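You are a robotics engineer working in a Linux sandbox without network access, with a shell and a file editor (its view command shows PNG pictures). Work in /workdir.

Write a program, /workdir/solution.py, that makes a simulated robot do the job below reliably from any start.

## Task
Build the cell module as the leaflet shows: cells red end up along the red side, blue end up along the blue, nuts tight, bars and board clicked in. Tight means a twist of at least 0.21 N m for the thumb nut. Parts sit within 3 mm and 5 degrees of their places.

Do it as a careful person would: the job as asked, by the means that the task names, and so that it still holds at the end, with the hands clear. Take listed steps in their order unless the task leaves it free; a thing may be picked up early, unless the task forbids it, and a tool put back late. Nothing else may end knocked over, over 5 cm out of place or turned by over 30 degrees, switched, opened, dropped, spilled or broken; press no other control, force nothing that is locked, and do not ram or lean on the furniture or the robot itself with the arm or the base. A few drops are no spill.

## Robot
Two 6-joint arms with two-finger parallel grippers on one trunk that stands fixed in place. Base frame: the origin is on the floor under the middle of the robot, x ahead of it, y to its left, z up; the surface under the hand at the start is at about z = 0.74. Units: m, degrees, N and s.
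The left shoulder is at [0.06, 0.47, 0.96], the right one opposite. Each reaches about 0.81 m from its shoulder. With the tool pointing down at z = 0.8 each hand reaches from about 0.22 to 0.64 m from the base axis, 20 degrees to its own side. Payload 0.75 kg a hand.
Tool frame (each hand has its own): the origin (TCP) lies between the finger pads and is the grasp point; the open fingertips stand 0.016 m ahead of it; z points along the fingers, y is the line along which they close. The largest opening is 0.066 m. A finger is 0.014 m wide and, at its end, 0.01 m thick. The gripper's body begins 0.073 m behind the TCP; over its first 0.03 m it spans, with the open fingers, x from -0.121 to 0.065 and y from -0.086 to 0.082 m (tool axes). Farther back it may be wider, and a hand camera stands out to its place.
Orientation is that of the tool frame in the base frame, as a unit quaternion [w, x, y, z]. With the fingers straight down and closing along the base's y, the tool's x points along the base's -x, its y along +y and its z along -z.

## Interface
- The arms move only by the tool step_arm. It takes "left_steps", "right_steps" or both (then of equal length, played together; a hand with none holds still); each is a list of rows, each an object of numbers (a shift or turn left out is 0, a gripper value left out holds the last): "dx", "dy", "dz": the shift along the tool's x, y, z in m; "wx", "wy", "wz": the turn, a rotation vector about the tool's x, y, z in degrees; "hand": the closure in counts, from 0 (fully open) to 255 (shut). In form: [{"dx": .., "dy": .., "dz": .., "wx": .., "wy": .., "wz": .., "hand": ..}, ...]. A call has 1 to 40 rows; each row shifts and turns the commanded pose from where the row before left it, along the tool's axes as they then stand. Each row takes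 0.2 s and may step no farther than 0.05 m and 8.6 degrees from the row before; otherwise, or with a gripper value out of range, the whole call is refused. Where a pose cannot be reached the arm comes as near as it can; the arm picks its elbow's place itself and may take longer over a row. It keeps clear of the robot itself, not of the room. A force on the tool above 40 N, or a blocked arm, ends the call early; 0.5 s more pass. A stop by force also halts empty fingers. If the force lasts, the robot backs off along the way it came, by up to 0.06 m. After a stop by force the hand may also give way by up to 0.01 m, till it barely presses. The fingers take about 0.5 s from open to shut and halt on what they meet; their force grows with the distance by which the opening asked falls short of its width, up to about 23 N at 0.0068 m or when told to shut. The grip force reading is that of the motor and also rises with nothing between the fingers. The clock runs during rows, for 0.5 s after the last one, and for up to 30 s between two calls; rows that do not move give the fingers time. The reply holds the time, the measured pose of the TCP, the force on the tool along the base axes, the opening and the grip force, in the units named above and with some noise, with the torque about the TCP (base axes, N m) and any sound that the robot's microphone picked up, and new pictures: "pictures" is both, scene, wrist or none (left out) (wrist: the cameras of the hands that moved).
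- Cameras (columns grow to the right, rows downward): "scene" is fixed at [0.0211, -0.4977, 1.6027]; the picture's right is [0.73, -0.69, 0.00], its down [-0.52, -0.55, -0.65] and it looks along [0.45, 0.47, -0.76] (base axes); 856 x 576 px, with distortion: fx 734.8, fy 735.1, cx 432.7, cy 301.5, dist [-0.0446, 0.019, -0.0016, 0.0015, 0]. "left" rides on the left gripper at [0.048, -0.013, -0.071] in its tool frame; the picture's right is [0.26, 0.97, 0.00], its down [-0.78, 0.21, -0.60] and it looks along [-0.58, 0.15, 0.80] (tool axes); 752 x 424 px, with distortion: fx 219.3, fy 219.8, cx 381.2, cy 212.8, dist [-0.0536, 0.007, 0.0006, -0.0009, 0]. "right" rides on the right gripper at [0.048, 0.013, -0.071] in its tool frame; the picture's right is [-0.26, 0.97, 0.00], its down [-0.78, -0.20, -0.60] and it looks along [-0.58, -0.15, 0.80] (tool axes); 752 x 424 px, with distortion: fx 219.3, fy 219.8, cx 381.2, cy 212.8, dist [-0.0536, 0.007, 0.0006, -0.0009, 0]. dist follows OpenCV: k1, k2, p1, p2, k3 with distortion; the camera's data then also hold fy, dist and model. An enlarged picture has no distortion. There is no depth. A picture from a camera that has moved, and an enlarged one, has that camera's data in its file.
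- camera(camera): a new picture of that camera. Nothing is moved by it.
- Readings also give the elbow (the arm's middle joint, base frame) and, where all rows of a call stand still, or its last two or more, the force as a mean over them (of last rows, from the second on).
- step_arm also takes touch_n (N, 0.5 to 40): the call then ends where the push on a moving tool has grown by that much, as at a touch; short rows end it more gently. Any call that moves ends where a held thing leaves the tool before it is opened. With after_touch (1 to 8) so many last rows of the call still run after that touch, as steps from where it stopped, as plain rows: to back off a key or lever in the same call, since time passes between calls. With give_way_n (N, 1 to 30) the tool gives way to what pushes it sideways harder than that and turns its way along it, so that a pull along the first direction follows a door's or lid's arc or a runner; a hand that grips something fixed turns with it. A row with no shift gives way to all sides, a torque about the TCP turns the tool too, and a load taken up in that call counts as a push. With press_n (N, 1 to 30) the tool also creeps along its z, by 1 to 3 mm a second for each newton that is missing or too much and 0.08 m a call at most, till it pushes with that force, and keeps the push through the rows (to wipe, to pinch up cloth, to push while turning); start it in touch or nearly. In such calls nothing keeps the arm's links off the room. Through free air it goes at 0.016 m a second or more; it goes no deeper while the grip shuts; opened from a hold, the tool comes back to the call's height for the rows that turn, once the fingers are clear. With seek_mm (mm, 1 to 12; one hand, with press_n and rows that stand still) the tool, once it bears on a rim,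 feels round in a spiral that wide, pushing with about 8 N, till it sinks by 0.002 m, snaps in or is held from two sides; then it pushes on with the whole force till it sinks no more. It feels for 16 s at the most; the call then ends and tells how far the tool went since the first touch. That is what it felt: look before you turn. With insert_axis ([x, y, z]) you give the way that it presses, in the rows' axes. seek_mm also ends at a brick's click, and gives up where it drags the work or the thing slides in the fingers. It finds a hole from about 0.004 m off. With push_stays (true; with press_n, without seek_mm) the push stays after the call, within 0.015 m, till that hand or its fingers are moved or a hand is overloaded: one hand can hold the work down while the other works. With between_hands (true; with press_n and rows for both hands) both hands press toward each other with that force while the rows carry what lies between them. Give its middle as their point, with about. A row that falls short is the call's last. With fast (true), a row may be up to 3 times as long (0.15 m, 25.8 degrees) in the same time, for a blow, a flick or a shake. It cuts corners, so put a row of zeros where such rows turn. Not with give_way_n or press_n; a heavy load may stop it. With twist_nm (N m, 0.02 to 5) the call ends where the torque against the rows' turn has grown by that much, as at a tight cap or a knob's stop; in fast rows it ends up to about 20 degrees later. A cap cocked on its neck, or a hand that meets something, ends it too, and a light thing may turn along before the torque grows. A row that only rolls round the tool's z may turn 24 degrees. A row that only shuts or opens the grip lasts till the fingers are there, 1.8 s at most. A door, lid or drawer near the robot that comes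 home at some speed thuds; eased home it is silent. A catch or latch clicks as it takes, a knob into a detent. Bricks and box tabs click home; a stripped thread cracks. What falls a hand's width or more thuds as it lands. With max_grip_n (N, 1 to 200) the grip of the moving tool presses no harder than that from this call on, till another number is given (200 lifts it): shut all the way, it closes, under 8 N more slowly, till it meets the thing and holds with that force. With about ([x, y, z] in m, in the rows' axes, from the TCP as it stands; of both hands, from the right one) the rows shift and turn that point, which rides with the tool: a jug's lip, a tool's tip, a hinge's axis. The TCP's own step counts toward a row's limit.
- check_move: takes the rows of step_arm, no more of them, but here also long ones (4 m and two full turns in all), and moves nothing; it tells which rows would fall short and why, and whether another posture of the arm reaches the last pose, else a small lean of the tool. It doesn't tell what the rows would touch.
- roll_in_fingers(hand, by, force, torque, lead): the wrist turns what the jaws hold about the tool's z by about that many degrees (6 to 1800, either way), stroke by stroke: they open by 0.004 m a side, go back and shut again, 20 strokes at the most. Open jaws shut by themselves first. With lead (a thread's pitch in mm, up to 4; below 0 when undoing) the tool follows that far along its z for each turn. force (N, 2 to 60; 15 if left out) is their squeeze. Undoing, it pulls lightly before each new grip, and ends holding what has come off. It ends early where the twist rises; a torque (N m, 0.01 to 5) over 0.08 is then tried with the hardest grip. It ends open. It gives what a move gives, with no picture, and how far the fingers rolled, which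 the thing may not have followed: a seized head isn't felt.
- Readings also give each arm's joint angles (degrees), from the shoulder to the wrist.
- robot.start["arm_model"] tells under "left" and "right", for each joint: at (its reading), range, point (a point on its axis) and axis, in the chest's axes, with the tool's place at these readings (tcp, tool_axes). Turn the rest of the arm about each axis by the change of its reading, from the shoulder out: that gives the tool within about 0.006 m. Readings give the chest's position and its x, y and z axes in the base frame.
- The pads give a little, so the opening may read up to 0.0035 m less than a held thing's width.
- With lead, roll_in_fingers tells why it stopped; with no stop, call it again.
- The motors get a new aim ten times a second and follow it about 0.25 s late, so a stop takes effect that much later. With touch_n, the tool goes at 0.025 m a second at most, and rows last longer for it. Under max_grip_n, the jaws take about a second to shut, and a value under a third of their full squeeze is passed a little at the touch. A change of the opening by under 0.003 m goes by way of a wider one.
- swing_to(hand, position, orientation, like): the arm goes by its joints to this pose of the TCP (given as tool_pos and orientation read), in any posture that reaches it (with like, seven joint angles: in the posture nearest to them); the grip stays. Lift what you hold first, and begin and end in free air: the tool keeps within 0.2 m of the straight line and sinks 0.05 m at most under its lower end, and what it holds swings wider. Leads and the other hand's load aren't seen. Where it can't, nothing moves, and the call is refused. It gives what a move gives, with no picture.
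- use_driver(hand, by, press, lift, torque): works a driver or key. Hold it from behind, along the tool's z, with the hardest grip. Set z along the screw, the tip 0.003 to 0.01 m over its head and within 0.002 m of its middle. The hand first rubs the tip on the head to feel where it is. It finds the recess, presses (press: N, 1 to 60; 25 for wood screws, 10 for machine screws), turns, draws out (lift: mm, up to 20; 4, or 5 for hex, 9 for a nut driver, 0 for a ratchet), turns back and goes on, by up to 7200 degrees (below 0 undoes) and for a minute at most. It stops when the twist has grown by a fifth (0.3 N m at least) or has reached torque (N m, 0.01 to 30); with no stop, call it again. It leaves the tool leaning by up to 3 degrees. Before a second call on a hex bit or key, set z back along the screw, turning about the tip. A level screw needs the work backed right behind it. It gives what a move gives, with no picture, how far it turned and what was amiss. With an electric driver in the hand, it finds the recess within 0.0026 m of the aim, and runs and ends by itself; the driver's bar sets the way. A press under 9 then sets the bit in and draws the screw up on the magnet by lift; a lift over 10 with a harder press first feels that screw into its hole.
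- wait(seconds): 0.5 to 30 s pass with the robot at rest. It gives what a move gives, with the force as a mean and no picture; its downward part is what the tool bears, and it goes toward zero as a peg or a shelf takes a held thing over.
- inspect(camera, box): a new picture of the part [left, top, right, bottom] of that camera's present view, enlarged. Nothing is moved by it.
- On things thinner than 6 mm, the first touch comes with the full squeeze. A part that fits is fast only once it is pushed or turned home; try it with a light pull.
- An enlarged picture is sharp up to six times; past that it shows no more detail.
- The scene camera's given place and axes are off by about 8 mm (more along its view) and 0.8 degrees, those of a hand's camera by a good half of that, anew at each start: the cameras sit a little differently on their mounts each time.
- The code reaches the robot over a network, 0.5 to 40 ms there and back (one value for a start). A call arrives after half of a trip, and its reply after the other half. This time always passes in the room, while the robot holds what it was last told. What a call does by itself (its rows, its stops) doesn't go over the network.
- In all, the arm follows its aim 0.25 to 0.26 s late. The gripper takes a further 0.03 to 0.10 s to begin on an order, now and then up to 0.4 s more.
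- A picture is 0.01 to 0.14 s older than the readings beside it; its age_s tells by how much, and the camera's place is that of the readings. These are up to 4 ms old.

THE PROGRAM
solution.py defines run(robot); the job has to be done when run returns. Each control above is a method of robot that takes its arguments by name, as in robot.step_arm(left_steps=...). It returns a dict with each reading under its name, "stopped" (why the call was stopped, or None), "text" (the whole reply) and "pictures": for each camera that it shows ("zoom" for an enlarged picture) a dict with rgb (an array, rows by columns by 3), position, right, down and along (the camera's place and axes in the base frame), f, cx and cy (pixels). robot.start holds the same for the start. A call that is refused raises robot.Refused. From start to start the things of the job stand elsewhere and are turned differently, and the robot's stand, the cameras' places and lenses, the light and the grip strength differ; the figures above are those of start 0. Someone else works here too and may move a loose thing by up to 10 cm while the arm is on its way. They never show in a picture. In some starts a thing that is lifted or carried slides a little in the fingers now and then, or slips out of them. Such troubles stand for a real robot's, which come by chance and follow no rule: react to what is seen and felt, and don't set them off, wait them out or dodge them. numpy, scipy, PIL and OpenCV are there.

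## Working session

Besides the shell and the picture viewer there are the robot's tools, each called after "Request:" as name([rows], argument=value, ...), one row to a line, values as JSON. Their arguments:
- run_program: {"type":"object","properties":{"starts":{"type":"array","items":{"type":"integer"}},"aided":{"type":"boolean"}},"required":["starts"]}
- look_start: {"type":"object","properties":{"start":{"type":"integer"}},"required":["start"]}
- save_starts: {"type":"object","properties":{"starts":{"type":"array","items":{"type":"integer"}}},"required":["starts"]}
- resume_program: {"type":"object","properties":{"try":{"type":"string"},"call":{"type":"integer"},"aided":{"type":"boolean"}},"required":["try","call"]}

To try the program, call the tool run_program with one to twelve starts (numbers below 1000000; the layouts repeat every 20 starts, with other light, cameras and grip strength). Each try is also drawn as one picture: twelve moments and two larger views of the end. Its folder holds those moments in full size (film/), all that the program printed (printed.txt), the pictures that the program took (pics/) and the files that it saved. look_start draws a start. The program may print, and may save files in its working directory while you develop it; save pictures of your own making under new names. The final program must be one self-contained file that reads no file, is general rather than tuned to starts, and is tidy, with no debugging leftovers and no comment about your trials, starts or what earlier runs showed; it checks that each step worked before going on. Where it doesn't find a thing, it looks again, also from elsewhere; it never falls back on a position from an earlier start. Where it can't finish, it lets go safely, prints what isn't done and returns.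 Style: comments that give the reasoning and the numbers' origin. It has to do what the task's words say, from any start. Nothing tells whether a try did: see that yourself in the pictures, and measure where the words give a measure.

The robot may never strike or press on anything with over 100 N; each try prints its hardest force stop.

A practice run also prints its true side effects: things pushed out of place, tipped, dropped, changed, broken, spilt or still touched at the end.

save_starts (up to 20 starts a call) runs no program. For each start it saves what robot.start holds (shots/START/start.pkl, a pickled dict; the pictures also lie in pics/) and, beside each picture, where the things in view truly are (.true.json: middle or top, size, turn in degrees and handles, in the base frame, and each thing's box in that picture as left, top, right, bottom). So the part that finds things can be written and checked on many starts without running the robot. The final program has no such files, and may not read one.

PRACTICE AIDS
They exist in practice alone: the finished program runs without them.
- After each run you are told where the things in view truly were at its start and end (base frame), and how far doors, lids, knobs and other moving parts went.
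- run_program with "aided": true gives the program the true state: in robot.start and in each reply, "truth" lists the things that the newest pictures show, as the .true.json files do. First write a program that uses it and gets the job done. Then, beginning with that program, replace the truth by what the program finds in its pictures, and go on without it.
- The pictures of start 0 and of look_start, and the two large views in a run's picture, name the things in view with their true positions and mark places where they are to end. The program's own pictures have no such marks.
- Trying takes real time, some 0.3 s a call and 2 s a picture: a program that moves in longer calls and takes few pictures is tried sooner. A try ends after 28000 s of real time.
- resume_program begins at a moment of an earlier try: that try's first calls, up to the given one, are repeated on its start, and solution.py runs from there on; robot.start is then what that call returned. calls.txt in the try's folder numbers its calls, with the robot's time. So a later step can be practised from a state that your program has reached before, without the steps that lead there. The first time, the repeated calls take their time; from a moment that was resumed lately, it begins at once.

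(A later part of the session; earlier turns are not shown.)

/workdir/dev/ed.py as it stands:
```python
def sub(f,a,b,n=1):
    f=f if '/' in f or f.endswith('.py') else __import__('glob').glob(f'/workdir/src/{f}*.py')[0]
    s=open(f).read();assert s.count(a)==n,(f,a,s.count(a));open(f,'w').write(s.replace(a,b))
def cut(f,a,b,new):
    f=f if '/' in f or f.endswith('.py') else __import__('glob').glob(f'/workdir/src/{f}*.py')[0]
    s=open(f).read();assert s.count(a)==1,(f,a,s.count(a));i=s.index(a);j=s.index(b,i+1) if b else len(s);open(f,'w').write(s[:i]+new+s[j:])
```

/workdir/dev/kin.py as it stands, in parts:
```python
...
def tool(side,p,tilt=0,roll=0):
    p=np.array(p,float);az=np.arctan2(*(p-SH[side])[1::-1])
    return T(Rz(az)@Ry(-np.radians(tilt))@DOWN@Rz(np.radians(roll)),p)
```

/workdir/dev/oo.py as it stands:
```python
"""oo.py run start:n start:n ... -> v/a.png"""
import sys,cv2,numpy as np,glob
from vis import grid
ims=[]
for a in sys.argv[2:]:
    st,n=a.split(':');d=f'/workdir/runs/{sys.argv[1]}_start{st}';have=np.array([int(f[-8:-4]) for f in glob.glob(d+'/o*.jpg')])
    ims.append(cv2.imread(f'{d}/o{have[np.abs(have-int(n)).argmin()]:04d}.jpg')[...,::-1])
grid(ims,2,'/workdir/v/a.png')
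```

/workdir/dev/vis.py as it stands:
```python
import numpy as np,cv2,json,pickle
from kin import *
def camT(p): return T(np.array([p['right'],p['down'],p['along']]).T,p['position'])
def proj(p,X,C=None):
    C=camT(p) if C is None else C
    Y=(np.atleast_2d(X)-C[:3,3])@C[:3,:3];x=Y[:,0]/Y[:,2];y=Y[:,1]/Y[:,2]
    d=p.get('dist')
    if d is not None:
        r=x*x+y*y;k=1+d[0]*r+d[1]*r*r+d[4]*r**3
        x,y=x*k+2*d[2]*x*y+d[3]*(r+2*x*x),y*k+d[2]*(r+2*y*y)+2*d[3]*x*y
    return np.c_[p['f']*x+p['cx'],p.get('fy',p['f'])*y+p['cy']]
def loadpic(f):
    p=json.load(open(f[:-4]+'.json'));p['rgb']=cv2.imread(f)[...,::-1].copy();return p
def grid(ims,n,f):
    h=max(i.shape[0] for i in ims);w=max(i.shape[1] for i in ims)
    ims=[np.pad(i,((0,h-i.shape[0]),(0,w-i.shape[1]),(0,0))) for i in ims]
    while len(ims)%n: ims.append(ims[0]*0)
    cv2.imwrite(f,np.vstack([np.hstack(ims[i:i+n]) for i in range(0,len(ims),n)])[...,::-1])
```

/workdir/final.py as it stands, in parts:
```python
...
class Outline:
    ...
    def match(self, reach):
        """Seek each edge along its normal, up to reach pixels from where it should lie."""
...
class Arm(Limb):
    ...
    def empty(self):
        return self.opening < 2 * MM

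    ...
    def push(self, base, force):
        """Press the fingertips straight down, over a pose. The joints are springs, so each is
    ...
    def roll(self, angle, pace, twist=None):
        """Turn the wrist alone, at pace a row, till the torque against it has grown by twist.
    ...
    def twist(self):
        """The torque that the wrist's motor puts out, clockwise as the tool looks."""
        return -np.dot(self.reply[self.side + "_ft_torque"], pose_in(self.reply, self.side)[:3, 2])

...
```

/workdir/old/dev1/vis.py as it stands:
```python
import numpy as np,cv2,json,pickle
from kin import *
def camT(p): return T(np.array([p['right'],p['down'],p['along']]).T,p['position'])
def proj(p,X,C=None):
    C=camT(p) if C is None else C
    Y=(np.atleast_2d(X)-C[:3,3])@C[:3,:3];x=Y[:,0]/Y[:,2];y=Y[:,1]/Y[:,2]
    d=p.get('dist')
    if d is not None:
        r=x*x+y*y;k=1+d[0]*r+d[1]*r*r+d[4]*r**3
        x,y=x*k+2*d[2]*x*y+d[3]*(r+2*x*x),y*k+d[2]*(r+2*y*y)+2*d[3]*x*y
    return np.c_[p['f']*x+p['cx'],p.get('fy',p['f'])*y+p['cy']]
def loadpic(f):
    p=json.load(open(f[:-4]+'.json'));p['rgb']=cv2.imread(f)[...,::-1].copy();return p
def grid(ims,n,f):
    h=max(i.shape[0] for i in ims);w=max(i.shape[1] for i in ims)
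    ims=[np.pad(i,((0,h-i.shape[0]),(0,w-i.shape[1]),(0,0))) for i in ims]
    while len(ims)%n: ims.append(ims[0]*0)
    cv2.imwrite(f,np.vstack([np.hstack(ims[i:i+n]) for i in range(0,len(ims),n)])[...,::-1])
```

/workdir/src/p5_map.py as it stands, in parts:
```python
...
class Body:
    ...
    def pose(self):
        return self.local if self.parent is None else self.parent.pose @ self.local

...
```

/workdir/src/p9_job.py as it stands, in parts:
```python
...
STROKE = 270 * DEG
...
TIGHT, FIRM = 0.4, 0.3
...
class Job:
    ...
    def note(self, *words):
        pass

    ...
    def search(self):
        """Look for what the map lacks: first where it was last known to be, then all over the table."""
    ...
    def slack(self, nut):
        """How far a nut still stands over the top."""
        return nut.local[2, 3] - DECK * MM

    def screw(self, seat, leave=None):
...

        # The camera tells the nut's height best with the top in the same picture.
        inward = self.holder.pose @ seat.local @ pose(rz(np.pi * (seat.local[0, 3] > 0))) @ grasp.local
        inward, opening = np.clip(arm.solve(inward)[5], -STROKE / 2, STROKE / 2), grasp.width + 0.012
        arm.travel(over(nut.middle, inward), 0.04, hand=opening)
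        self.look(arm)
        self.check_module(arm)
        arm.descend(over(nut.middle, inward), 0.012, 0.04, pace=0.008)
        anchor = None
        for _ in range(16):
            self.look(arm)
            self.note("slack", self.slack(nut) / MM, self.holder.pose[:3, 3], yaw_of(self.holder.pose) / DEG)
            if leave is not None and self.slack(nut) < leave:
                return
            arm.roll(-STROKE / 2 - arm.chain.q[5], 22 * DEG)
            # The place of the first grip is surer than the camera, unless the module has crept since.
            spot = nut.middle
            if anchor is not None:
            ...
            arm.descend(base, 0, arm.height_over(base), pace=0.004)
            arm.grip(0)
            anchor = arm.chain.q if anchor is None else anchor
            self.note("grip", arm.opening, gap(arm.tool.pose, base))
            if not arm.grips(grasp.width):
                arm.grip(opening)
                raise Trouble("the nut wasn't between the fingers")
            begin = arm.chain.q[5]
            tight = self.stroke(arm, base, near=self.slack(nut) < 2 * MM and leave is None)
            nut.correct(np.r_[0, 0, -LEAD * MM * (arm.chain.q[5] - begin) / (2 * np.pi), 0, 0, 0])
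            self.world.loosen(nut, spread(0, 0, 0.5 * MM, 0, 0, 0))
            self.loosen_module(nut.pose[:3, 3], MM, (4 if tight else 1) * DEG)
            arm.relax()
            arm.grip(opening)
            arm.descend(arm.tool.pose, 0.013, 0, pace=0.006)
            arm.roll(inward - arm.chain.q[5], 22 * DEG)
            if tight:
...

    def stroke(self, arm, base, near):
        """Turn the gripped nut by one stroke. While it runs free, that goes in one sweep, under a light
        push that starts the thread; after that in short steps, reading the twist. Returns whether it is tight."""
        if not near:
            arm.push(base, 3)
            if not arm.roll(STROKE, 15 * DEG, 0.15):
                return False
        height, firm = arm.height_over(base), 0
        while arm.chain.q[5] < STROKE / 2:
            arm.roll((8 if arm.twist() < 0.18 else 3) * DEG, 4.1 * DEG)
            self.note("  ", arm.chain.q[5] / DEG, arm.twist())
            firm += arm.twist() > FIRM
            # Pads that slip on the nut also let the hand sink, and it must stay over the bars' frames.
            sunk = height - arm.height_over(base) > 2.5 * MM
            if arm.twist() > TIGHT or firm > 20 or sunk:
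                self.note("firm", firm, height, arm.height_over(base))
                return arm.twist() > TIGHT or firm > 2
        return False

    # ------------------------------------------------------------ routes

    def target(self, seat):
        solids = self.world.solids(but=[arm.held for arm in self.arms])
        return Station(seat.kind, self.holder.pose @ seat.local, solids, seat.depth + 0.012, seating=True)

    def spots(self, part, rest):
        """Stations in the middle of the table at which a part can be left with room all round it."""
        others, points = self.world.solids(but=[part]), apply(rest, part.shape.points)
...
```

```bash
cd /workdir && dev/W 029 221 690 950 190 | awk '{ if ($3 ~ /^-?[0-9]/ && NF==4) printf "%s:%.2f ", $3,$4; else print }' | cut -c1-900; grep -E "^  #(90[0-9]|91[0-9]|92[0-9]|95[0-9]|96[0-5]|99[0-9]|100[0-9]|101[0-9]|102[0-9]) " runs/029_start221/spy.txt | cut -c1-110
```

```text
8.556:0.07 16.51:0.01 24.42:0.02 32.45:0.03 40.42:0.03 48.4:0.03 56.59:0.02 64.52:0.05 72.59:0.02 80.57:0.04 88.46:0.06 96.42:0.07 104.6:0.01 112.7:0.03 120.5:0.05 128.4:0.03 136.6:0.02 711 t=1095 slack 0.5067 (323.5 50.9 740.3) -87.51
714 t=1099 grip 0.0286 [0.6 0.2 1.0|-0.2 -0.2 0.1]
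-127.4:0.04 -119.6:0.00 -111.5:0.00 -103.3:0.06 -95.4:0.03 -87.38:0.09 -79.49:0.03 -71.31:0.01 -63.34:0.01 -55.28:0.02 -47.75:0.07 -39.24:0.01 -31.27:0.05 -23.52:0.02 -15.36:0.03 -7.338:0.01 0.4884:0.03 8.326:0.02 16.57:0.00 24.57:0.01 32.55:-0.00 40.73:0.03 48.66:0.05 56.36:0.03 64.62:0.04 72.56:0.05 80.56:0.03 88.42:0.06 96.33:0.04 104.2:0.05 112.4:0.01 120.5:0.01 128.4:0.06 136.5:0.03 753 t=1136 slack -0.7158 (323.0 50.1 740.3) -87.14
756 t=1141 grip 0.0281 [0.8 0.2 0.7|0.2 0.1 -0.0]
-127.4:0.07 -119.5:0.10 -111.5:0.08 -103.8:0.14 -95.83:0.17 -88.31:0.19 -85.35:0.21 -82.55:0.25 -79.8:0.30 -76.81:0.32 -74.14:0.34 -71.66:0.40 768 t=1151 firm 4 0.0007045 0.0003738
773 t=1155 done -0.8695 (323.9 51.8 740.3) -87.81
   look#778 4 rack=0.47/0.94/0.2 
780 t=1173 slack 0.5165 (323.8 51.1 740.3) -87.63
783 t=1178 grip 0.0284 [0.9 0.2 0.1|-0.1 0.1 -0.0]
-127.7:0.15 -119.5:0.16 -111.6:0.15 -103.9:0.18 -101:0.15 -92.74:0.09 -84.82:0.15 -76.99:0.18 -68.77:0.08 -60.79:0.10 -52.76:0.06 -45.16:0.18 -41.78:0.12 -34.25:0.16 -26.16:0.19 -23.15:0.23 -20.4:0.21 -17.34:0.19 -14.34:0.20 -11.47:0.19 -8.34:0.19 -5.277:0.24 -2.107:0.14 5.572:0.24 8.539:0.23 11.83:0.27 14.32:0.26 17.56:0.23 20.58:0.24 23.31:0.26 26.77:0.26 29.37:0.25 32.7:0.29 35.45:0.24 38.31:0.30 41.3:0.30 44.35:0.29 47.28:0.28 50.26:0.29 53.06:0.31 55.76:0.30 59.17:0.34 61.88:0.33 65.02:0.31 67.99:0.33 70.9:0.35 74.12:0.29 76.8:0.37 79.97:0.31 83.15:0.32 85.59:0.34 88.6:0.37 91.51:0.36 94.64:0.32 97.65:0.34 100.6:0.35 103.7:0.41 840 t=1222 firm 18 9.859e-05 -0.0008993
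845 t=1226 done -0.4365 (325.2 50.4 740.3) -87.18
852 t=1244 slack -0.9597 (323.8 50.8 740.3) -87.76
855 t=1249 grip 0.0286 [-0.8 -0.7 -0.6|-0.1 -0.1 0.2]
-130:0.40 -126:0.34 -122.9:0.28 -119.7:0.21 -116.3:0.19 -113:0.10 -105.2:0.18 -103.1:0.26 -100.4:0.35 -97.12:0.29 -93.95:0.29 -90.8:0.14 -82.1:0.15   !#869 stopped in row 2 (right hand): the held thing left the tool; the commanded pose is now the measured one
-73.21:-0.00 -65.41:0.06 -57.28:0.02 -49.55:-0.01 -41.33:0.07 -33.37:0.06 -25.13:-0.02 -17.32:-0.01 -9.08:0.00 -1.26:-0.00 6.535:0.04 14.42:0.05 22.66:-0.02 30.73:0.03 38.6:0.05 46.47:0.05 54.62:0.04 63.05:-0.07 70.28:0.03 78.8:0.00 86.76:0.02 94.67:0.06 102.7:-0.04 110.5:0.05 118.9:0.04 127:-0.02 134.8:0.01 142.8:-0.02 901 t=1292 slack -1.196 (325.4 43.5 740.3) -88.51
904 t=1298 grip 0.0284 [1.8 -0.3 5.0|0.5 -0.8 -0.1]
-129.6:0.38 -126.4:0.38 -123:0.23 -119.7:0.14 -111:0.07 -103.2:0.13 -96.21:0.35 -93.25:0.31 -90.18:0.24 -86.12:0.06 -78.43:0.26   !#916 stopped in row 1 (right hand): the held thing left the tool; the commanded pose is now the measured one
-74.52:0.00 -66.94:0.01 -58.85:0.04 -50.51:0.04 -42.98:0.08 -34.6:0.04 -26.7:0.02 -18.64:0.06 -10.77:0.03 -2.64:-0.01 5.177:0.05 13.5:0.00 21.38:0.04 29.27:0.04 37.3:0.02 45.53:0.00 53.08:0.03 61.33:0.03 69.25:0.03 77.04:0.04 85.03:0.01 93.29:0.03 101.3:0.08 109.1:0.05 117.2:0.03 125.4:0.07 133.2:0.03 141.3:0.03 948 t=1339 slack -1.074 (324.9 40.4 740.2) -86.82
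  #900 t=1292 step_arm r 9  [0.3134, -0.0079, 0.8689] F [9.9, 17.9, -2.0] w 0.0426 
  #902 t=1294 step_arm r 5  [0.3126, -0.0084, 0.8692] F [2.1, 4.2, -4.5] w 0.0426 
  #903 t=1296 step_arm r 8  [0.3274, -0.0261, 0.8535] F [0.8, 0.2, 4.8] w 0.0426 
  #904 t=1298 step_arm r 1  [0.3291, -0.0289, 0.8495] F [3.5, 5.5, 0.4] w 0.0284 
  #905 t=1298 step_arm r 2  [0.3286, -0.0289, 0.8493] F [-2.2, -8.0, 5.8] w 0.0284 
  #906 t=1299 step_arm r 1  [0.3286, -0.0288, 0.8491] F [-1.1, -5.7, 8.7] w 0.0287 
  #907 t=1300 step_arm r 1  [0.3286, -0.0287, 0.8488] F [5.3, 4.4, 8.2] w 0.0288 
  #908 t=1301 step_arm r 1  [0.3286, -0.0287, 0.8485] F [5.2, 5.3, 8.3] w 0.0292 
  #909 t=1302 step_arm r 2  [0.3277, -0.0283, 0.8484] F [2.6, 5.0, 0.0] w 0.029 
  #910 t=1302 step_arm r 2  [0.3272, -0.0279, 0.8484] F [-3.9, -9.2, 3.5] w 0.0284 
  #911 t=1303 step_arm r 2  [0.3258, -0.0268, 0.8483] F [-7.6, -10.5, 0.4] w 0.029 
  #912 t=1304 step_arm r 1  [0.3254, -0.0262, 0.848] F [-0.2, 1.9, 0.5] w 0.0288 
  #913 t=1305 step_arm r 1  [0.3247, -0.0257, 0.8483] F [-4.5, -5.3, 0.4] w 0.029 
  #914 t=1306 step_arm r 1  [0.3239, -0.0247, 0.8483] F [-5.8, -7.2, 0.2] w 0.0287 
  #915 t=1306 step_arm r 2  [0.3218, -0.0225, 0.8486] F [-2.6, -0.6, 1.0] w 0.027 
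  #916 t=1308 step_arm r 1  [0.3162, -0.0183, 0.8481] F [2.8, 5.2, 1.3] w 0.0 stopped in row 1 (right hand): t
  #917 t=1309 step_arm r 2  [0.3158, -0.0186, 0.8481] F [-4.5, -6.5, -2.3] w 0.0 
  #918 t=1310 step_arm r 2  [0.3164, -0.0178, 0.8481] F [4.9, 9.0, 0.8] w 0.0 
  #919 t=1310 step_arm r 2  [0.3155, -0.0176, 0.8482] F [4.4, 6.7, 1.4] w 0.0 
  #920 t=1311 step_arm r 2  [0.3142, -0.0169, 0.8487] F [-5.0, -6.7, 0.4] w 0.0 
  #921 t=1312 step_arm r 2  [0.314, -0.0164, 0.8488] F [3.3, 6.9, 0.2] w 0.0 
  #922 t=1313 step_arm r 2  [0.3136, -0.0162, 0.8487] F [-2.7, -1.5, 0.7] w 0.0 
  #923 t=1314 step_arm r 2  [0.3134, -0.0162, 0.8488] F [-1.7, -1.5, -0.9] w 0.0 
  #924 t=1315 step_arm r 2  [0.3135, -0.0162, 0.8488] F [-1.8, -0.5, 0.7] w 0.0 
  #925 t=1316 step_arm r 2  [0.3136, -0.0166, 0.8488] F [-5.3, -7.1, -0.2] w 0.0 
  #926 t=1317 step_arm r 2  [0.3144, -0.0169, 0.8487] F [-5.8, -10.4, 0.9] w 0.0 
  #927 t=1318 step_arm r 2  [0.3149, -0.0172, 0.8488] F [1.5, 3.5, 1.6] w 0.0 
  #928 t=1319 step_arm r 2  [0.3148, -0.017, 0.8488] F [-1.0, -0.2, -1.1] w 0.0 
  #929 t=1320 step_arm r 2  [0.3143, -0.0166, 0.8488] F [-1.3, 0.6, -0.4] w 0.0 
  #950 t=1343 step_arm r 7  [0.3288, -0.0294, 0.8488] F [0.7, 1.0, 4.6] w 0.0429 
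  #951 t=1344 step_arm r 1  [0.3304, -0.0322, 0.8472] F [0.0, 1.1, 0.2] w 0.0282 
  #952 t=1345 step_arm r 2  [0.33, -0.0321, 0.8469] F [-7.0, -14.7, 4.2] w 0.0288 
  #953 t=1346 step_arm r 1  [0.3303, -0.0318, 0.8466] F [5.3, 4.3, 9.1] w 0.0289 
  #954 t=1346 step_arm r 1  [0.33, -0.0318, 0.8464] F [2.1, 0.7, 8.8] w 0.0296 
  #955 t=1347 step_arm r 2  [0.3294, -0.0313, 0.8461] F [1.2, -0.1, 9.1] w 0.0291 
  #956 t=1348 step_arm r 2  [0.3291, -0.0309, 0.8457] F [-0.5, -0.1, 0.4] w 0.0286 
  #957 t=1349 step_arm r 2  [0.3277, -0.0303, 0.8455] F [-1.5, 0.1, -0.9] w 0.0286 
  #958 t=1350 step_arm r 1  [0.3271, -0.0297, 0.8454] F [-3.0, -3.2, -0.6] w 0.0288 
  #959 t=1351 step_arm r 1  [0.3262, -0.0288, 0.8455] F [-3.8, -3.8, -0.3] w 0.0289 
  #960 t=1351 step_arm r 1  [0.325, -0.0276, 0.8452] F [0.4, 2.2, -0.1] w 0.0286 
  #961 t=1352 step_arm r 2  [0.3172, -0.0228, 0.8452] F [-5.4, -1.5, 1.0] w 0.0 
  #962 t=1353 step_arm r 2  [0.317, -0.0226, 0.8451] F [3.4, 6.4, 1.6] w 0.0 stopped in row 1 (right hand): th
  #963 t=1354 step_arm r 2  [0.3168, -0.023, 0.8451] F [-2.8, -4.4, -0.5] w 0.0 
  #964 t=1355 step_arm r 2  [0.3161, -0.0233, 0.8459] F [-7.2, -8.7, 0.7] w 0.0 
  #965 t=1356 step_arm r 2  [0.316, -0.022, 0.846] F [-4.3, -7.3, -1.1] w 0.0 
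  #990 t=1380 step_arm r 3  [0.3128, -0.0232, 0.8561] F [1.2, 1.8, -7.6] w 0.042 
  #991 t=1382 step_arm r 7  [0.3143, -0.0226, 0.8599] F [4.0, 6.9, -4.5] w 0.042 
  #993 t=1384 step_arm r 5  [0.3141, -0.0219, 0.8606] F [3.3, 4.7, -5.2] w 0.042 
  #994 t=1386 step_arm r 5  [0.3297, -0.0296, 0.8549] F [0.8, 2.4, 17.2] w 0.0423 
  #995 t=1387 step_arm r 1  [0.3328, -0.0306, 0.8551] F [-1.3, -0.6, 0.2] w 0.0201 stops so far: 1, the hardes
  #996 t=1388 step_arm r 1  [0.3324, -0.0324, 0.855] F [2.5, 3.5, 0.8] w 0.0422 stops so far: 1, the hardest a
  #997 t=1389 step_arm r 6  [0.3332, -0.034, 0.9457] F [0.4, 1.8, -6.7] w 0.0422 stops so far: 1, the hardest 
  #998 t=1393 step_arm r 18  [0.3341, -0.0373, 0.9473] F [11.1, 18.5, 1.4] w 0.0422 stops so far: 1, the harde
  #999 t=1395 step_arm r 4  [0.3312, -0.036, 0.8877] F [1.0, 1.6, 4.7] w 0.0422 stops so far: 1, the hardest a
  #1001 t=1397 step_arm r 5  [0.3351, -0.0352, 0.8565] F [1.2, 2.3, 4.3] w 0.0422 stops so far: 1, the hardest
  #1003 t=1399 step_arm r 5  [0.3342, -0.0365, 0.8528] F [-5.9, -10.7, 1.0] w 0.0422 stops so far: 1, the hard
  #1004 t=1400 step_arm r 3  [0.3336, -0.0346, 0.8446] F [0.3, 1.3, 3.8] w 0.0422 stops so far: 1, the hardest
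  #1005 t=1402 step_arm r 1  [0.3342, -0.0353, 0.8433] F [2.5, 3.3, 2.8] w 0.0287 stops so far: 1, the hardest
  #1006 t=1402 step_arm r 2  [0.334, -0.0352, 0.8429] F [-3.6, -7.8, 6.0] w 0.0292 stops so far: 1, the hardes
  #1007 t=1403 step_arm r 1  [0.3338, -0.0352, 0.8428] F [-2.5, -8.2, 5.5] w 0.029 stops so far: 1, the hardes
  #1008 t=1404 step_arm r 1  [0.334, -0.0351, 0.8422] F [5.0, 4.2, 10.2] w 0.0291 stops so far: 1, the hardest
  #1009 t=1405 step_arm r 2  [0.3337, -0.0349, 0.8417] F [-2.5, -7.3, 8.2] w 0.0291 stops so far: 1, the harde
  #1010 t=1406 step_arm r 2  [0.3335, -0.0347, 0.8415] F [0.3, 0.3, -0.4] w 0.0287 stops so far: 1, the hardes
  #1011 t=1406 step_arm r 1  [0.3333, -0.0345, 0.8414] F [0.5, -1.7, 6.9] w 0.0287 stops so far: 1, the hardes
  #1012 t=1407 step_arm r 1  [0.333, -0.0344, 0.8412] F [-0.5, -3.3, 4.9] w 0.0287 stops so far: 1, the hardes
  #1013 t=1408 step_arm r 1  [0.3326, -0.0341, 0.841] F [-1.0, -2.1, 8.1] w 0.0291 stops so far: 1, the hardes
  #1014 t=1409 step_arm r 1  [0.3325, -0.0339, 0.8409] F [-2.6, -5.2, 4.8] w 0.0291 stops so far: 1, the harde
  #1015 t=1409 step_arm r 1  [0.3323, -0.0336, 0.8409] F [-0.4, -1.9, 0.0] w 0.0292 stops so far: 1, the harde
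  #1016 t=1410 step_arm r 1  [0.3324, -0.0337, 0.8411] F [-2.8, -4.3, 0.3] w 0.0291 stops so far: 1, the harde
  #1017 t=1411 step_arm r 2  [0.3312, -0.0321, 0.8408] F [-1.7, -2.0, -0.5] w 0.0286 stops so far: 1, the hard
  #1018 t=1412 step_arm r 1  [0.3312, -0.0319, 0.8407] F [-0.4, -1.4, 0.7] w 0.0285 stops so far: 1, the harde
  #1019 t=1412 step_arm r 1  [0.3311, -0.0318, 0.8407] F [-5.9, -9.9, -3.9] w 0.0285 stops so far: 1, the hard
  #1020 t=1414 step_arm r 1  [0.3315, -0.0329, 0.8403] F [2.1, 4.3, 2.8] w 0.0418 stops so far: 1, the hardest
  #1021 t=1415 step_arm r 3  [0.3318, -0.032, 0.852] F [3.0, 4.0, -7.0] w 0.0423 stops so far: 1, the hardest 
  #1022 t=1416 step_arm r 2  [0.3338, -0.0324, 0.8544] F [5.4, 8.0, -6.3] w 0.0427 stops so far: 1, the hardes
  #1024 t=1418 step_arm r 5  [0.3326, -0.0322, 0.8553] F [-1.3, -1.5, -6.3] w 0.0423 stops so far: 1, the hard
  #1025 t=1420 step_arm r 4  [0.3367, -0.0326, 0.8443] F [-3.2, -4.7, 2.5] w 0.0423 stops so far: 1, the harde
  #1026 t=1421 step_arm r 1  [0.3372, -0.0331, 0.8444] F [-1.0, -0.8, 5.9] w 0.0286 stops so far: 1, the harde
  #1027 t=1422 step_arm r 2  [0.337, -0.0327, 0.8442] F [-4.2, -6.6, 4.1] w 0.029 stops so far: 1, the hardest
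  #1028 t=1423 step_arm r 1  [0.3369, -0.0326, 0.8442] F [-1.9, -2.2, -3.1] w 0.029 stops so far: 1, the harde
  #1029 t=1424 step_arm r 1  [0.3366, -0.0322, 0.8442] F [3.1, 4.5, 0.8] w 0.0432 stops so far: 1, the hardest
```

```bash
cd /workdir && cat > /tmp/tw.py <<'EOF'
import glob,re,sys
import numpy as np
for d in sorted(glob.glob('runs/02[12389]_start*')):
    seq=[];out=[]
    for l in open(d+'/log.txt'):
        w=l.split()
        if len(w)==4 and re.match(r'^-?[0-9]',w[2]) and w[1].startswith('t='): seq.append(float(w[3]))
        elif len(w)>2 and w[2] in('slack','done','TROUBLE') and seq:
            s=np.array(seq);pk=np.maximum.accumulate(s);dr=(pk-s)
            if s.max()>.26:
                k=np.flatnonzero((pk>.3)&(dr>.15))
                out.append('%d:%.2f%s'%(len(s),s.max(),'' if not len(k) else '[skip@%d pk%.2f]'%(k[0],pk[k[0]])))
            seq=[]
    print(d[5:],*out)
EOF
python /tmp/tw.py
```

```text
021_start10 14:0.41 30:0.42 8:0.46[skip@4 pk0.38]
021_start11 13:0.45 47:0.41 4:0.41
021_start12 13:0.40 39:0.43 1:0.40
021_start13 12:0.44 56:0.38[skip@55 pk0.38] 4:0.40 5:0.44
021_start15 16:0.46 33:0.42 1:0.42
021_start2 16:0.44 42:0.46 1:0.42
021_start4
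021_start7 11:0.43 41:0.42 1:0.45
021_start8 15:0.49 50:0.42 4:0.42[skip@2 pk0.32]
021_start9 22:0.43 31:0.46 2:0.53
022_start21 15:0.43 50:0.45 5:0.42
022_start22 31:0.41[skip@17 pk0.36] 39:0.35 3:0.42
022_start23
022_start24
022_start25 16:0.42[skip@11 pk0.33] 28:0.42 4:0.40
022_start26 15:0.53 4:0.40 7:0.48[skip@4 pk0.39]
022_start28 14:0.48 60:0.42 4:0.49
022_start34 12:0.40 44:0.43 6:0.41
022_start36 15:0.41 55:0.41 7:0.40[skip@4 pk0.33]
022_start37 11:0.41 30:0.43 2:0.44
022_start38 27:0.52 41:0.45[skip@30 pk0.36] 1:0.45
022_start39 14:0.41 36:0.41 1:0.50
023_start43 12:0.40 52:0.43[skip@32 pk0.30] 2:0.47
023_start44 12:0.44 40:0.43 1:0.43
023_start47 19:0.42 28:0.40 14:0.41[skip@3 pk0.31]
023_start50
023_start51 19:0.49 51:0.38 6:0.42[skip@2 pk0.38] 2:0.53
023_start52 9:0.43 35:0.44 1:0.50
023_start53
023_start55 12:0.42 45:0.41 2:0.43
023_start56 14:0.47 48:0.41 5:0.40
023_start57 25:0.46[skip@22 pk0.32] 64:0.35 17:0.43 8:0.49
023_start59 12:0.42 51:0.35 7:0.42 4:0.45
023_start62 16:0.41 56:0.45[skip@49 pk0.37] 1:0.42
028_start200 15:0.41 55:0.41 5:0.52
028_start201 16:0.43 53:0.42 8:0.41
028_start202
028_start203 60:0.38[skip@13 pk0.38] 45:0.41[skip@17 pk0.30] 4:0.46
028_start204 14:0.42 53:0.44 8:0.40[skip@5 pk0.40]
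028_start205 7:0.41 16:0.41 1:0.47
028_start206 15:0.42 10:0.53 2:0.43
028_start207 23:0.43[skip@19 pk0.39] 41:0.42 4:0.60
028_start208 13:0.45 43:0.43 4:0.61
028_start209 14:0.43 42:0.41 4:0.47
028_start210 14:0.40 46:0.42 16:0.39[skip@8 pk0.39]
028_start211 16:0.44[skip@12 pk0.37] 33:0.41 6:0.45
029_start212 25:0.55 35:0.40 5:0.57
029_start213 11:0.45 56:0.37 1:0.51 2:0.57
029_start214 14:0.40 4:0.40 5:0.47
029_start215 18:0.44 37:0.42[skip@23 pk0.33] 2:0.48
029_start216 18:0.40 44:0.41 2:0.48
029_start217 13:0.42 29:0.40 3:0.42
029_start218 27:0.40[skip@20 pk0.35] 17:0.41 3:0.48
029_start219 16:0.42 18:0.41 6:0.49[skip@4 pk0.34]
029_start220 21:0.43 18:0.41[skip@4 pk0.37] 2:0.44
029_start221 12:0.40 57:0.41 41:0.40[skip@3 pk0.40] 39:0.38[skip@2 pk0.38] 36:0.35[skip@1 pk0.35] 13:0.36[skip@2 pk0.33] 1:0.41
029_start222 10:0.47 19:0.59 7:0.52[skip@4 pk0.35]
029_start223 12:0.54 56:0.45 3:0.60
```

```bash
cd /workdir && cat > /tmp/tw.py <<'EOF'
import glob,re,sys
import numpy as np
free=[];load=[]
for d in sorted(glob.glob('runs/02[389]_start*')):
    pos={}
    for l in open(d+'/spy.txt'):
        m=re.match(r'  #(\d+) .*?\[([-0-9., ]+)\] F .* w ([0-9.]+)',l)
        if m: pos[int(m[1])]=(np.array(eval(m[2])),float(m[3]))
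    seq=[];out=[]
    for l in open(d+'/log.txt'):
        w=l.split()
        if len(w)==4 and re.match(r'^-?[0-9]',w[2]) and w[1].startswith('t='): seq.append((int(w[0]),float(w[3])))
        elif len(w)>2 and w[2] in('slack','done','TROUBLE') and seq:
            p0=pos[seq[0][0]-1][0];dr=np.array([np.linalg.norm((pos[n][0]-p0)[:2]) for n,_ in seq])*1e3
            s=np.array([t for _,t in seq]);op=min(pos[n][1] for n,_ in seq)
            (load if s.max()>.26 else free).append(dr.max())
            if dr.max()>3.5: out.append('%d:%.2f d%.1f@%d f%d w%.0f'%(len(s),s.max(),dr.max(),np.argmax(dr>3.5),(s[:np.argmax(dr>3.5)+1]>.3).sum(),op*1e3))
            seq=[]
    if out: print(d[5:],*out,sep=' | ')
print(np.percentile(free,[50,90,99]),np.percentile(load,[50,90,99]),len(free),len(load))
EOF
python /tmp/tw.py
```

```text
023_start52 | 34:0.18 d7.6@6 f0 w28 | 34:0.14 d6.3@9 f0 w28 | 9:0.43 d5.1@5 f0 w28 | 35:0.44 d6.0@9 f0 w28
023_start55 | 45:0.41 d4.0@21 f0 w28
028_start201 | 34:0.10 d4.0@15 f0 w28
028_start203 | 35:0.18 d4.1@15 f0 w28 | 35:0.18 d3.9@19 f0 w29
028_start207 | 34:0.14 d4.2@18 f0 w29
028_start209 | 42:0.41 d3.5@30 f1 w28
028_start210 | 16:0.39 d12.2@5 f3 w0
028_start211 | 34:0.11 d3.5@20 f0 w29
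029_start216 | 44:0.41 d3.7@30 f1 w28
029_start221 | 41:0.40 d19.0@10 f3 w0 | 39:0.38 d20.2@6 f3 w0 | 36:0.35 d19.8@6 f2 w0 | 13:0.36 d4.5@11 f2 w28
[1.1109204  3.81724908 6.92266734] [ 0.89442719  3.37692836 19.71855522] 54 107
```

```bash
cd /workdir && cat > /tmp/e.py <<'EOF'
from ed import *
sub('p9','''        anchor = None
        for _ in range(16):''','''        anchor, twists = None, []
        for _ in range(16):''')
sub('p9','''self.stroke(arm, base, near=self.slack(nut) < 2 * MM and leave is None)''','''self.stroke(arm, base, self.slack(nut) < 2 * MM and leave is None, twists)''')
cut('p9','''    def stroke(self, arm, base, near):''','''    # ------------------------------------------------------------ routes''','''    def stroke(self, arm, base, near, twists):
        """Turn the gripped nut by one stroke. While it runs free, that goes in one sweep, under a light push
        that starts the thread; after that in short steps, adding to the twists read. Returns whether it is tight."""
        if not near:
            arm.push(base, 3)
            if not arm.roll(STROKE, 15 * DEG, 0.15):
                return False
        start = arm.tool.pose[:3, 3]
        while arm.chain.q[5] < STROKE / 2:
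            arm.roll((8 if arm.twist() < 0.18 else 3) * DEG, 4.1 * DEG)
            self.note("  ", arm.chain.q[5] / DEG, arm.twist())
            twists.append(arm.twist())
            firm, moved = sum(twist > FIRM for twist in twists), arm.tool.pose[:3, 3] - start
            # Pads that slip on the nut sink towards the bars' frames, or walk off it sideways.
            slipped = moved[2] < -2.5 * MM or firm and norm(moved) > 4 * MM or arm.empty()
            if twists[-1] > TIGHT or firm > 20 or slipped:
                self.note("firm", firm, moved)
                return twists[-1] > TIGHT or firm > 2
        return False

''')
EOF
cat dev/ed.py; PYTHONPATH=dev python /tmp/e.py; sed -n '/def stroke/,/def target/p' src/p9_job.py
```

```text
def sub(f,a,b,n=1):
    f=f if '/' in f or f.endswith('.py') else __import__('glob').glob(f'/workdir/src/{f}*.py')[0]
    s=open(f).read();assert s.count(a)==n,(f,a,s.count(a));open(f,'w').write(s.replace(a,b))
def cut(f,a,b,new):
    f=f if '/' in f or f.endswith('.py') else __import__('glob').glob(f'/workdir/src/{f}*.py')[0]
    s=open(f).read();assert s.count(a)==1,(f,a,s.count(a));i=s.index(a);j=s.index(b,i+1) if b else len(s);open(f,'w').write(s[:i]+new+s[j:])
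    def stroke(self, arm, base, near, twists):
        """Turn the gripped nut by one stroke. While it runs free, that goes in one sweep, under a light push
        that starts the thread; after that in short steps, adding to the twists read. Returns whether it is tight."""
        if not near:
            arm.push(base, 3)
            if not arm.roll(STROKE, 15 * DEG, 0.15):
                return False
        start = arm.tool.pose[:3, 3]
        while arm.chain.q[5] < STROKE / 2:
            arm.roll((8 if arm.twist() < 0.18 else 3) * DEG, 4.1 * DEG)
            self.note("  ", arm.chain.q[5] / DEG, arm.twist())
            twists.append(arm.twist())
            firm, moved = sum(twist > FIRM for twist in twists), arm.tool.pose[:3, 3] - start
            # Pads that slip on the nut sink towards the bars' frames, or walk off it sideways.
            slipped = moved[2] < -2.5 * MM or firm and norm(moved) > 4 * MM or arm.empty()
            if twists[-1] > TIGHT or firm > 20 or slipped:
                self.note("firm", firm, moved)
                return twists[-1] > TIGHT or firm > 2
        return False

    # ------------------------------------------------------------ routes

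    def target(self, seat):
```

```bash
cd /workdir && grep -E "^  #(108[89]|109[0-9]|110[0-9]|111[0-6]) |goal" runs/029_start221/spy.txt | tail -36 | cut -c1-110; grep -h "took" runs/02[89]_*/log.txt | python -c "
import sys,re,numpy as np,collections
D=collections.defaultdict(list)
for l in sys.stdin:
    m=re.search(r'took (.*?) \[(.*)\|',l);D[m[1]].append([float(x) for x in m[2].split()])
for k,v in D.items():
    v=np.abs(np.array(v));print(k,len(v),np.percentile(v,50,0),np.percentile(v,95,0).round(1),v.max(0))
"
```

```text
      goal 0.2 [0.6 1.2 2.5|0.1 0.2 0.1]
      goal -2.8 [-0.0 1.4 0.9|0.2 0.3 0.1]
      goal 9.5 [0.6 1.4 10.0|0.0 0.2 -0.2]
      goal 6.5 [1.1 0.0 4.9|0.2 -0.2 0.0]
      goal 3.5 [-0.1 -0.1 3.9|0.1 -0.1 0.3]
      goal 0.5 [0.4 0.5 1.3|0.1 0.0 -0.1]
      goal -2.5 [0.2 0.8 -1.4|0.2 0.1 0.1]
  #1088 t=1503 step_arm r 4  [0.3598, 0.0395, 0.943] F [-8.2, -14.3, -4.9] w 0.0186 stops so far: 1, the harde
  #1089 t=1507 step_arm r 18  [0.4967, -0.0344, 0.9517] F [-6.2, -5.2, 0.4] w 0.066 stops so far: 1, the harde
  #1090 t=1509 step_arm r 4  [0.4939, -0.0356, 0.8981] F [18.1, 15.0, 1.4] w 0.066 stops so far: 1, the hardes
  #1092 t=1512 step_arm r 8  [0.4936, -0.037, 0.8162] F [2.7, 1.8, 4.8] w 0.0208 stops so far: 1, the hardest 
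  #1094 t=1514 step_arm r 5  [0.4927, -0.0377, 0.7884] F [-3.1, -2.1, 3.7] w 0.0208 stops so far: 1, the harde
  #1095 t=1515 step_arm r 3  [0.4936, -0.0366, 0.7777] F [-14.7, -13.4, 2.7] w 0.0208 stops so far: 1, the har
  #1096 t=1516 step_arm r 2  [0.4921, -0.0378, 0.7772] F [21.3, 18.9, -7.4] w 0.0208 stops so far: 1, the hard
  #1097 t=1517 step_arm r 1  [0.4917, -0.0374, 0.7774] F [13.0, 11.1, -0.5] w 0.0059 stops so far: 1, the hard
  #1098 t=1518 step_arm r 5  [0.4897, -0.0375, 0.8046] F [9.6, 9.0, -6.8] w 0.0059 stops so far: 1, the hardes
  #1100 t=1522 step_arm r 10  [0.4893, -0.0366, 0.9485] F [-16.9, -15.1, -5.0] w 0.0059 stops so far: 1, the h
  #1101 t=1525 step_arm r 13  [0.3311, 0.0335, 0.9534] F [14.2, 20.8, 1.3] w 0.0056 stops so far: 1, the harde
  #1102 t=1526 step_arm r 3  [0.3313, 0.0323, 0.9127] F [2.0, 1.2, 5.0] w 0.0056 stops so far: 1, the hardest 
  #1104 t=1528 step_arm r 3  [0.331, 0.0325, 0.8845] F [1.9, 2.2, 4.8] w 0.0056 stops so far: 1, the hardest a
  #1106 t=1530 step_arm r 3  [0.332, 0.0311, 0.8756] F [1.1, 1.0, 4.6] w 0.0056 stops so far: 1, the hardest a
  #1107 t=1530 step_arm r 1  [0.33, 0.0322, 0.873] F [-4.9, -7.6, 1.8] w 0.0056 stops so far: 1, the hardest a
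      goal 13.4 [0.7 -1.3 13.8|0.1 -0.2 0.2]
  #1108 t=1531 step_arm r 1  [0.3307, 0.0338, 0.8713] F [2.2, 4.8, 4.0] w 0.0056 stops so far: 1, the hardest 
      goal 10.4 [-1.1 -0.3 12.1|0.4 0.3 -0.0]
  #1109 t=1532 step_arm r 1  [0.331, 0.034, 0.8693] F [-5.6, -8.2, 3.3] w 0.0056 stops so far: 1, the hardest 
      goal 7.4 [-1.4 -0.0 10.1|0.3 0.5 -0.1]
  #1110 t=1533 step_arm r 1  [0.333, 0.0326, 0.8656] F [-4.0, -6.7, 1.9] w 0.0056 stops so far: 1, the hardest
      goal 4.4 [0.5 1.7 6.3|0.2 0.2 0.0]
  #1111 t=1534 step_arm r 1  [0.3327, 0.0323, 0.8618] F [2.6, 3.0, 3.9] w 0.0056 stops so far: 1, the hardest 
      goal 1.4 [0.8 1.5 2.5|0.5 0.0 -0.2]
  #1112 t=1534 step_arm r 1  [0.3333, 0.0327, 0.8597] F [-2.3, -7.1, 7.8] w 0.0058 heard: snap / stops so far:
      goal -1.6 [0.3 2.0 0.4|0.1 0.4 -0.4]
  #1113 t=1535 step_arm r 1  [0.3332, 0.0327, 0.8596] F [0.4, 2.5, -0.8] w 0.0058 heard: pop / stops so far: 1
  #1114 t=1536 step_arm r 1  [0.3337, 0.0323, 0.8595] F [3.1, 5.0, -0.8] w 0.0131 stops so far: 1, the hardest
  #1115 t=1538 step_arm r 6  [0.3332, 0.032, 0.8914] F [1.2, 2.1, -8.0] w 0.0131 stops so far: 1, the hardest 
strip 40 [0.7  0.7  0.95] [2.  1.7 2.6] [3.7 1.9 5.5]
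cell 349 [0.5 0.4 0.5] [1.8 1.2 1.6] [5.6 2.  4.8]
top 24 [0.45 0.55 0.3 ] [2.3 1.9 1.3] [2.5 2.4 1.4]
nut 62 [0.8 0.6 0.6] [2.  1.8 2.6] [4.5 2.3 4.5]
red bar 24 [0.6  0.5  0.45] [1.6 1.7 0.9] [1.7 1.7 1.3]
blue bar 25 [0.8 0.7 0.3] [1.8 2.2 1.9] [2.  2.3 2. ]
board 26 [1.   0.65 0.8 ] [4.  2.4 3.3] [4.8 2.9 3.6]
```

```bash
cd /workdir && python dev/oo.py 029 221:1091 221:1093 221:1099 221:1105
```

```text
(no output)
```

View /workdir/v/a.png

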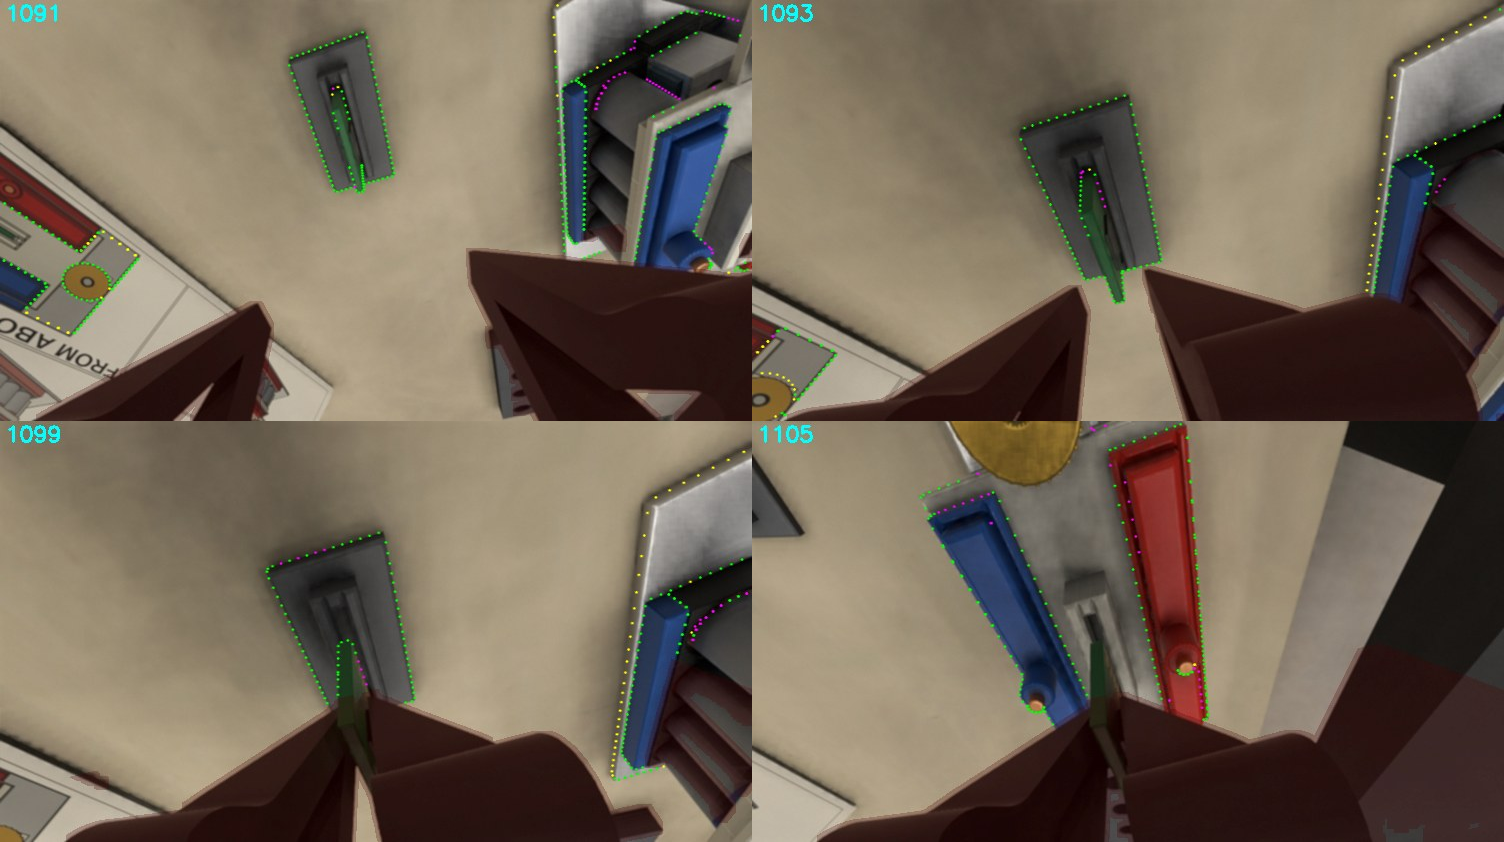

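```bash
cd /workdir && dev/W 028 203 1000 1110 170 | head -70; grep -c "held part not found" runs/02[89]_*/log.txt | tr '\n' ' '
```

```text
1002 t=1389 sunk [-1.5 0.4 3.2|-0.1 0.2 0.2] 0
   look#1004 4 blue bar=0.66/1.01/0.6 nut=0.68/0.81/0.5 
1004 t=1390 seen [-3.7 1.3 5.2|3.6 0.8 1.2]
   look#1007 5 blue bar=0.75/0.98/0.7 nut=0.62/0.80/0.6 cell=0.00/0.34/0.2 cell=0.06/0.23/0.2 
1008 t=1395 above [1.6 -0.9 10.8|0.0 -0.2 -0.1]
  !#1012 heard: snap
1012 t=1398 sunk [1.7 0.2 0.4|0.1 -0.2 -0.0] 1
   look#1016 6 nut=0.57/0.98/0.6 nut=0.56/0.84/0.7 cell=0.00/0.24/0.2 
1016 t=1402 left [0.0 -0.4 0.0|0.8 0.2 -0.0] verdict 3 2
1016 t=1402 fetch board right 16 cost 2.935 (605.8 -185.1 763.8)
1025 t=1417 took board [0.8 -0.1 1.1|-0.1 0.1 -0.0] 0.0388
   look#1027 3 board=0.87/0.89/0.6 
1027 t=1419 deliver right 16 2.416 inf
   look#1031 6 board=0.84/0.92/0.6 nut=0.53/0.91/0.8 
   look#1033 6 board=0.88/0.88/0.6 nut=0.59/0.85/0.8 cell=0.00/1.02/0.2 cell=0.00/0.22/0.1 
1034 t=1431 above [0.2 -0.4 15.8|-0.1 -0.1 0.0]
1050 t=1449 sunk [-1.3 15.4 -9.9|0.6 0.2 -1.4] 0
   look#1052 6 blue bar=0.65/0.99/0.7 board=0.06/0.43/0.3 nut=0.62/0.98/0.6 nut=0.50/0.89/0.6 cell=0.00/0.39/0.3 
1052 t=1450 held part not found
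1052 t=1450 seen [-2.3 11.6 -10.0|0.3 0.0 -1.0]
   look#1055 5 board=0.22/0.46/0.3 board=0.62/0.48/0.3 board=0.03/0.38/0.6 nut=0.55/0.83/0.8 
1055 t=1456 slid [-30.8 2.6 2.0|-6.7 -37.8 6.9]
1056 t=1458 above [1.3 -1.9 14.9|0.0 0.2 -0.2]
1065 t=1466 sunk [0.9 -4.9 -12.5|-0.0 -0.2 0.4] 0
   look#1067 5 board=0.79/0.90/0.6 board=0.28/0.80/0.2 
1067 t=1466 held part not found
1067 t=1466 seen [-1.0 -5.5 -11.7|-0.6 -0.6 0.3]
   look#1070 7 board=0.28/0.77/0.2 board=0.28/0.78/0.2 leaflet=0.67/0.73/0.3 board=0.36/0.85/0.6 
1070 t=1472 held part not found
1071 t=1474 above [1.1 0.6 15.5|0.1 0.1 -0.1]
1080 t=1480 sunk [-0.8 -1.9 -9.7|-0.2 0.5 0.0] 0
   look#1082 5 board=0.44/0.85/0.6 board=0.44/0.86/0.6 board=0.32/0.83/0.3 
1082 t=1481 held part not found
1082 t=1481 seen [-3.0 -3.6 -9.2|-0.6 0.5 0.1]
   look#1085 6 leaflet=0.60/0.70/0.4 board=0.48/0.89/0.6 
1086 t=1489 above [1.0 1.8 16.4|0.1 0.1 -0.1]
1098 t=1500 sunk [-0.3 -3.0 -8.1|-2.7 -0.1 -0.1] 0
   look#1100 6 board=0.29/0.82/0.3 
1100 t=1501 held part not found
1100 t=1501 seen [-2.2 -4.1 -6.9|-2.7 -0.2 0.2]
   look#1103 7 board=0.21/0.75/0.3 board=0.32/0.94/0.6 nut=0.69/0.99/0.5 
1103 t=1506 held part not found
1104 t=1509 above [1.6 1.6 15.4|0.0 -0.1 0.0]
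runs/028_start200/log.txt:0 runs/028_start201/log.txt:2 runs/028_start202/log.txt:1 runs/028_start203/log.txt:82 runs/028_start204/log.txt:2 runs/028_start205/log.txt:1 runs/028_start206/log.txt:0 runs/028_start207/log.txt:0 runs/028_start208/log.txt:0 runs/028_start209/log.txt:0 runs/028_start210/log.txt:1 runs/028_start211/log.txt:0 runs/029_start212/log.txt:0 runs/029_start213/log.txt:0 runs/029_start214/log.txt:2 runs/029_start215/log.txt:1 runs/029_start216/log.txt:0 runs/029_start217/log.txt:0 runs/029_start218/log.txt:0 runs/029_start219/log.txt:0 runs/029_start220/log.txt:3 runs/029_start221/log.txt:1 runs/029_start222/log.txt:0 runs/029_start223/log.txt:0 
```

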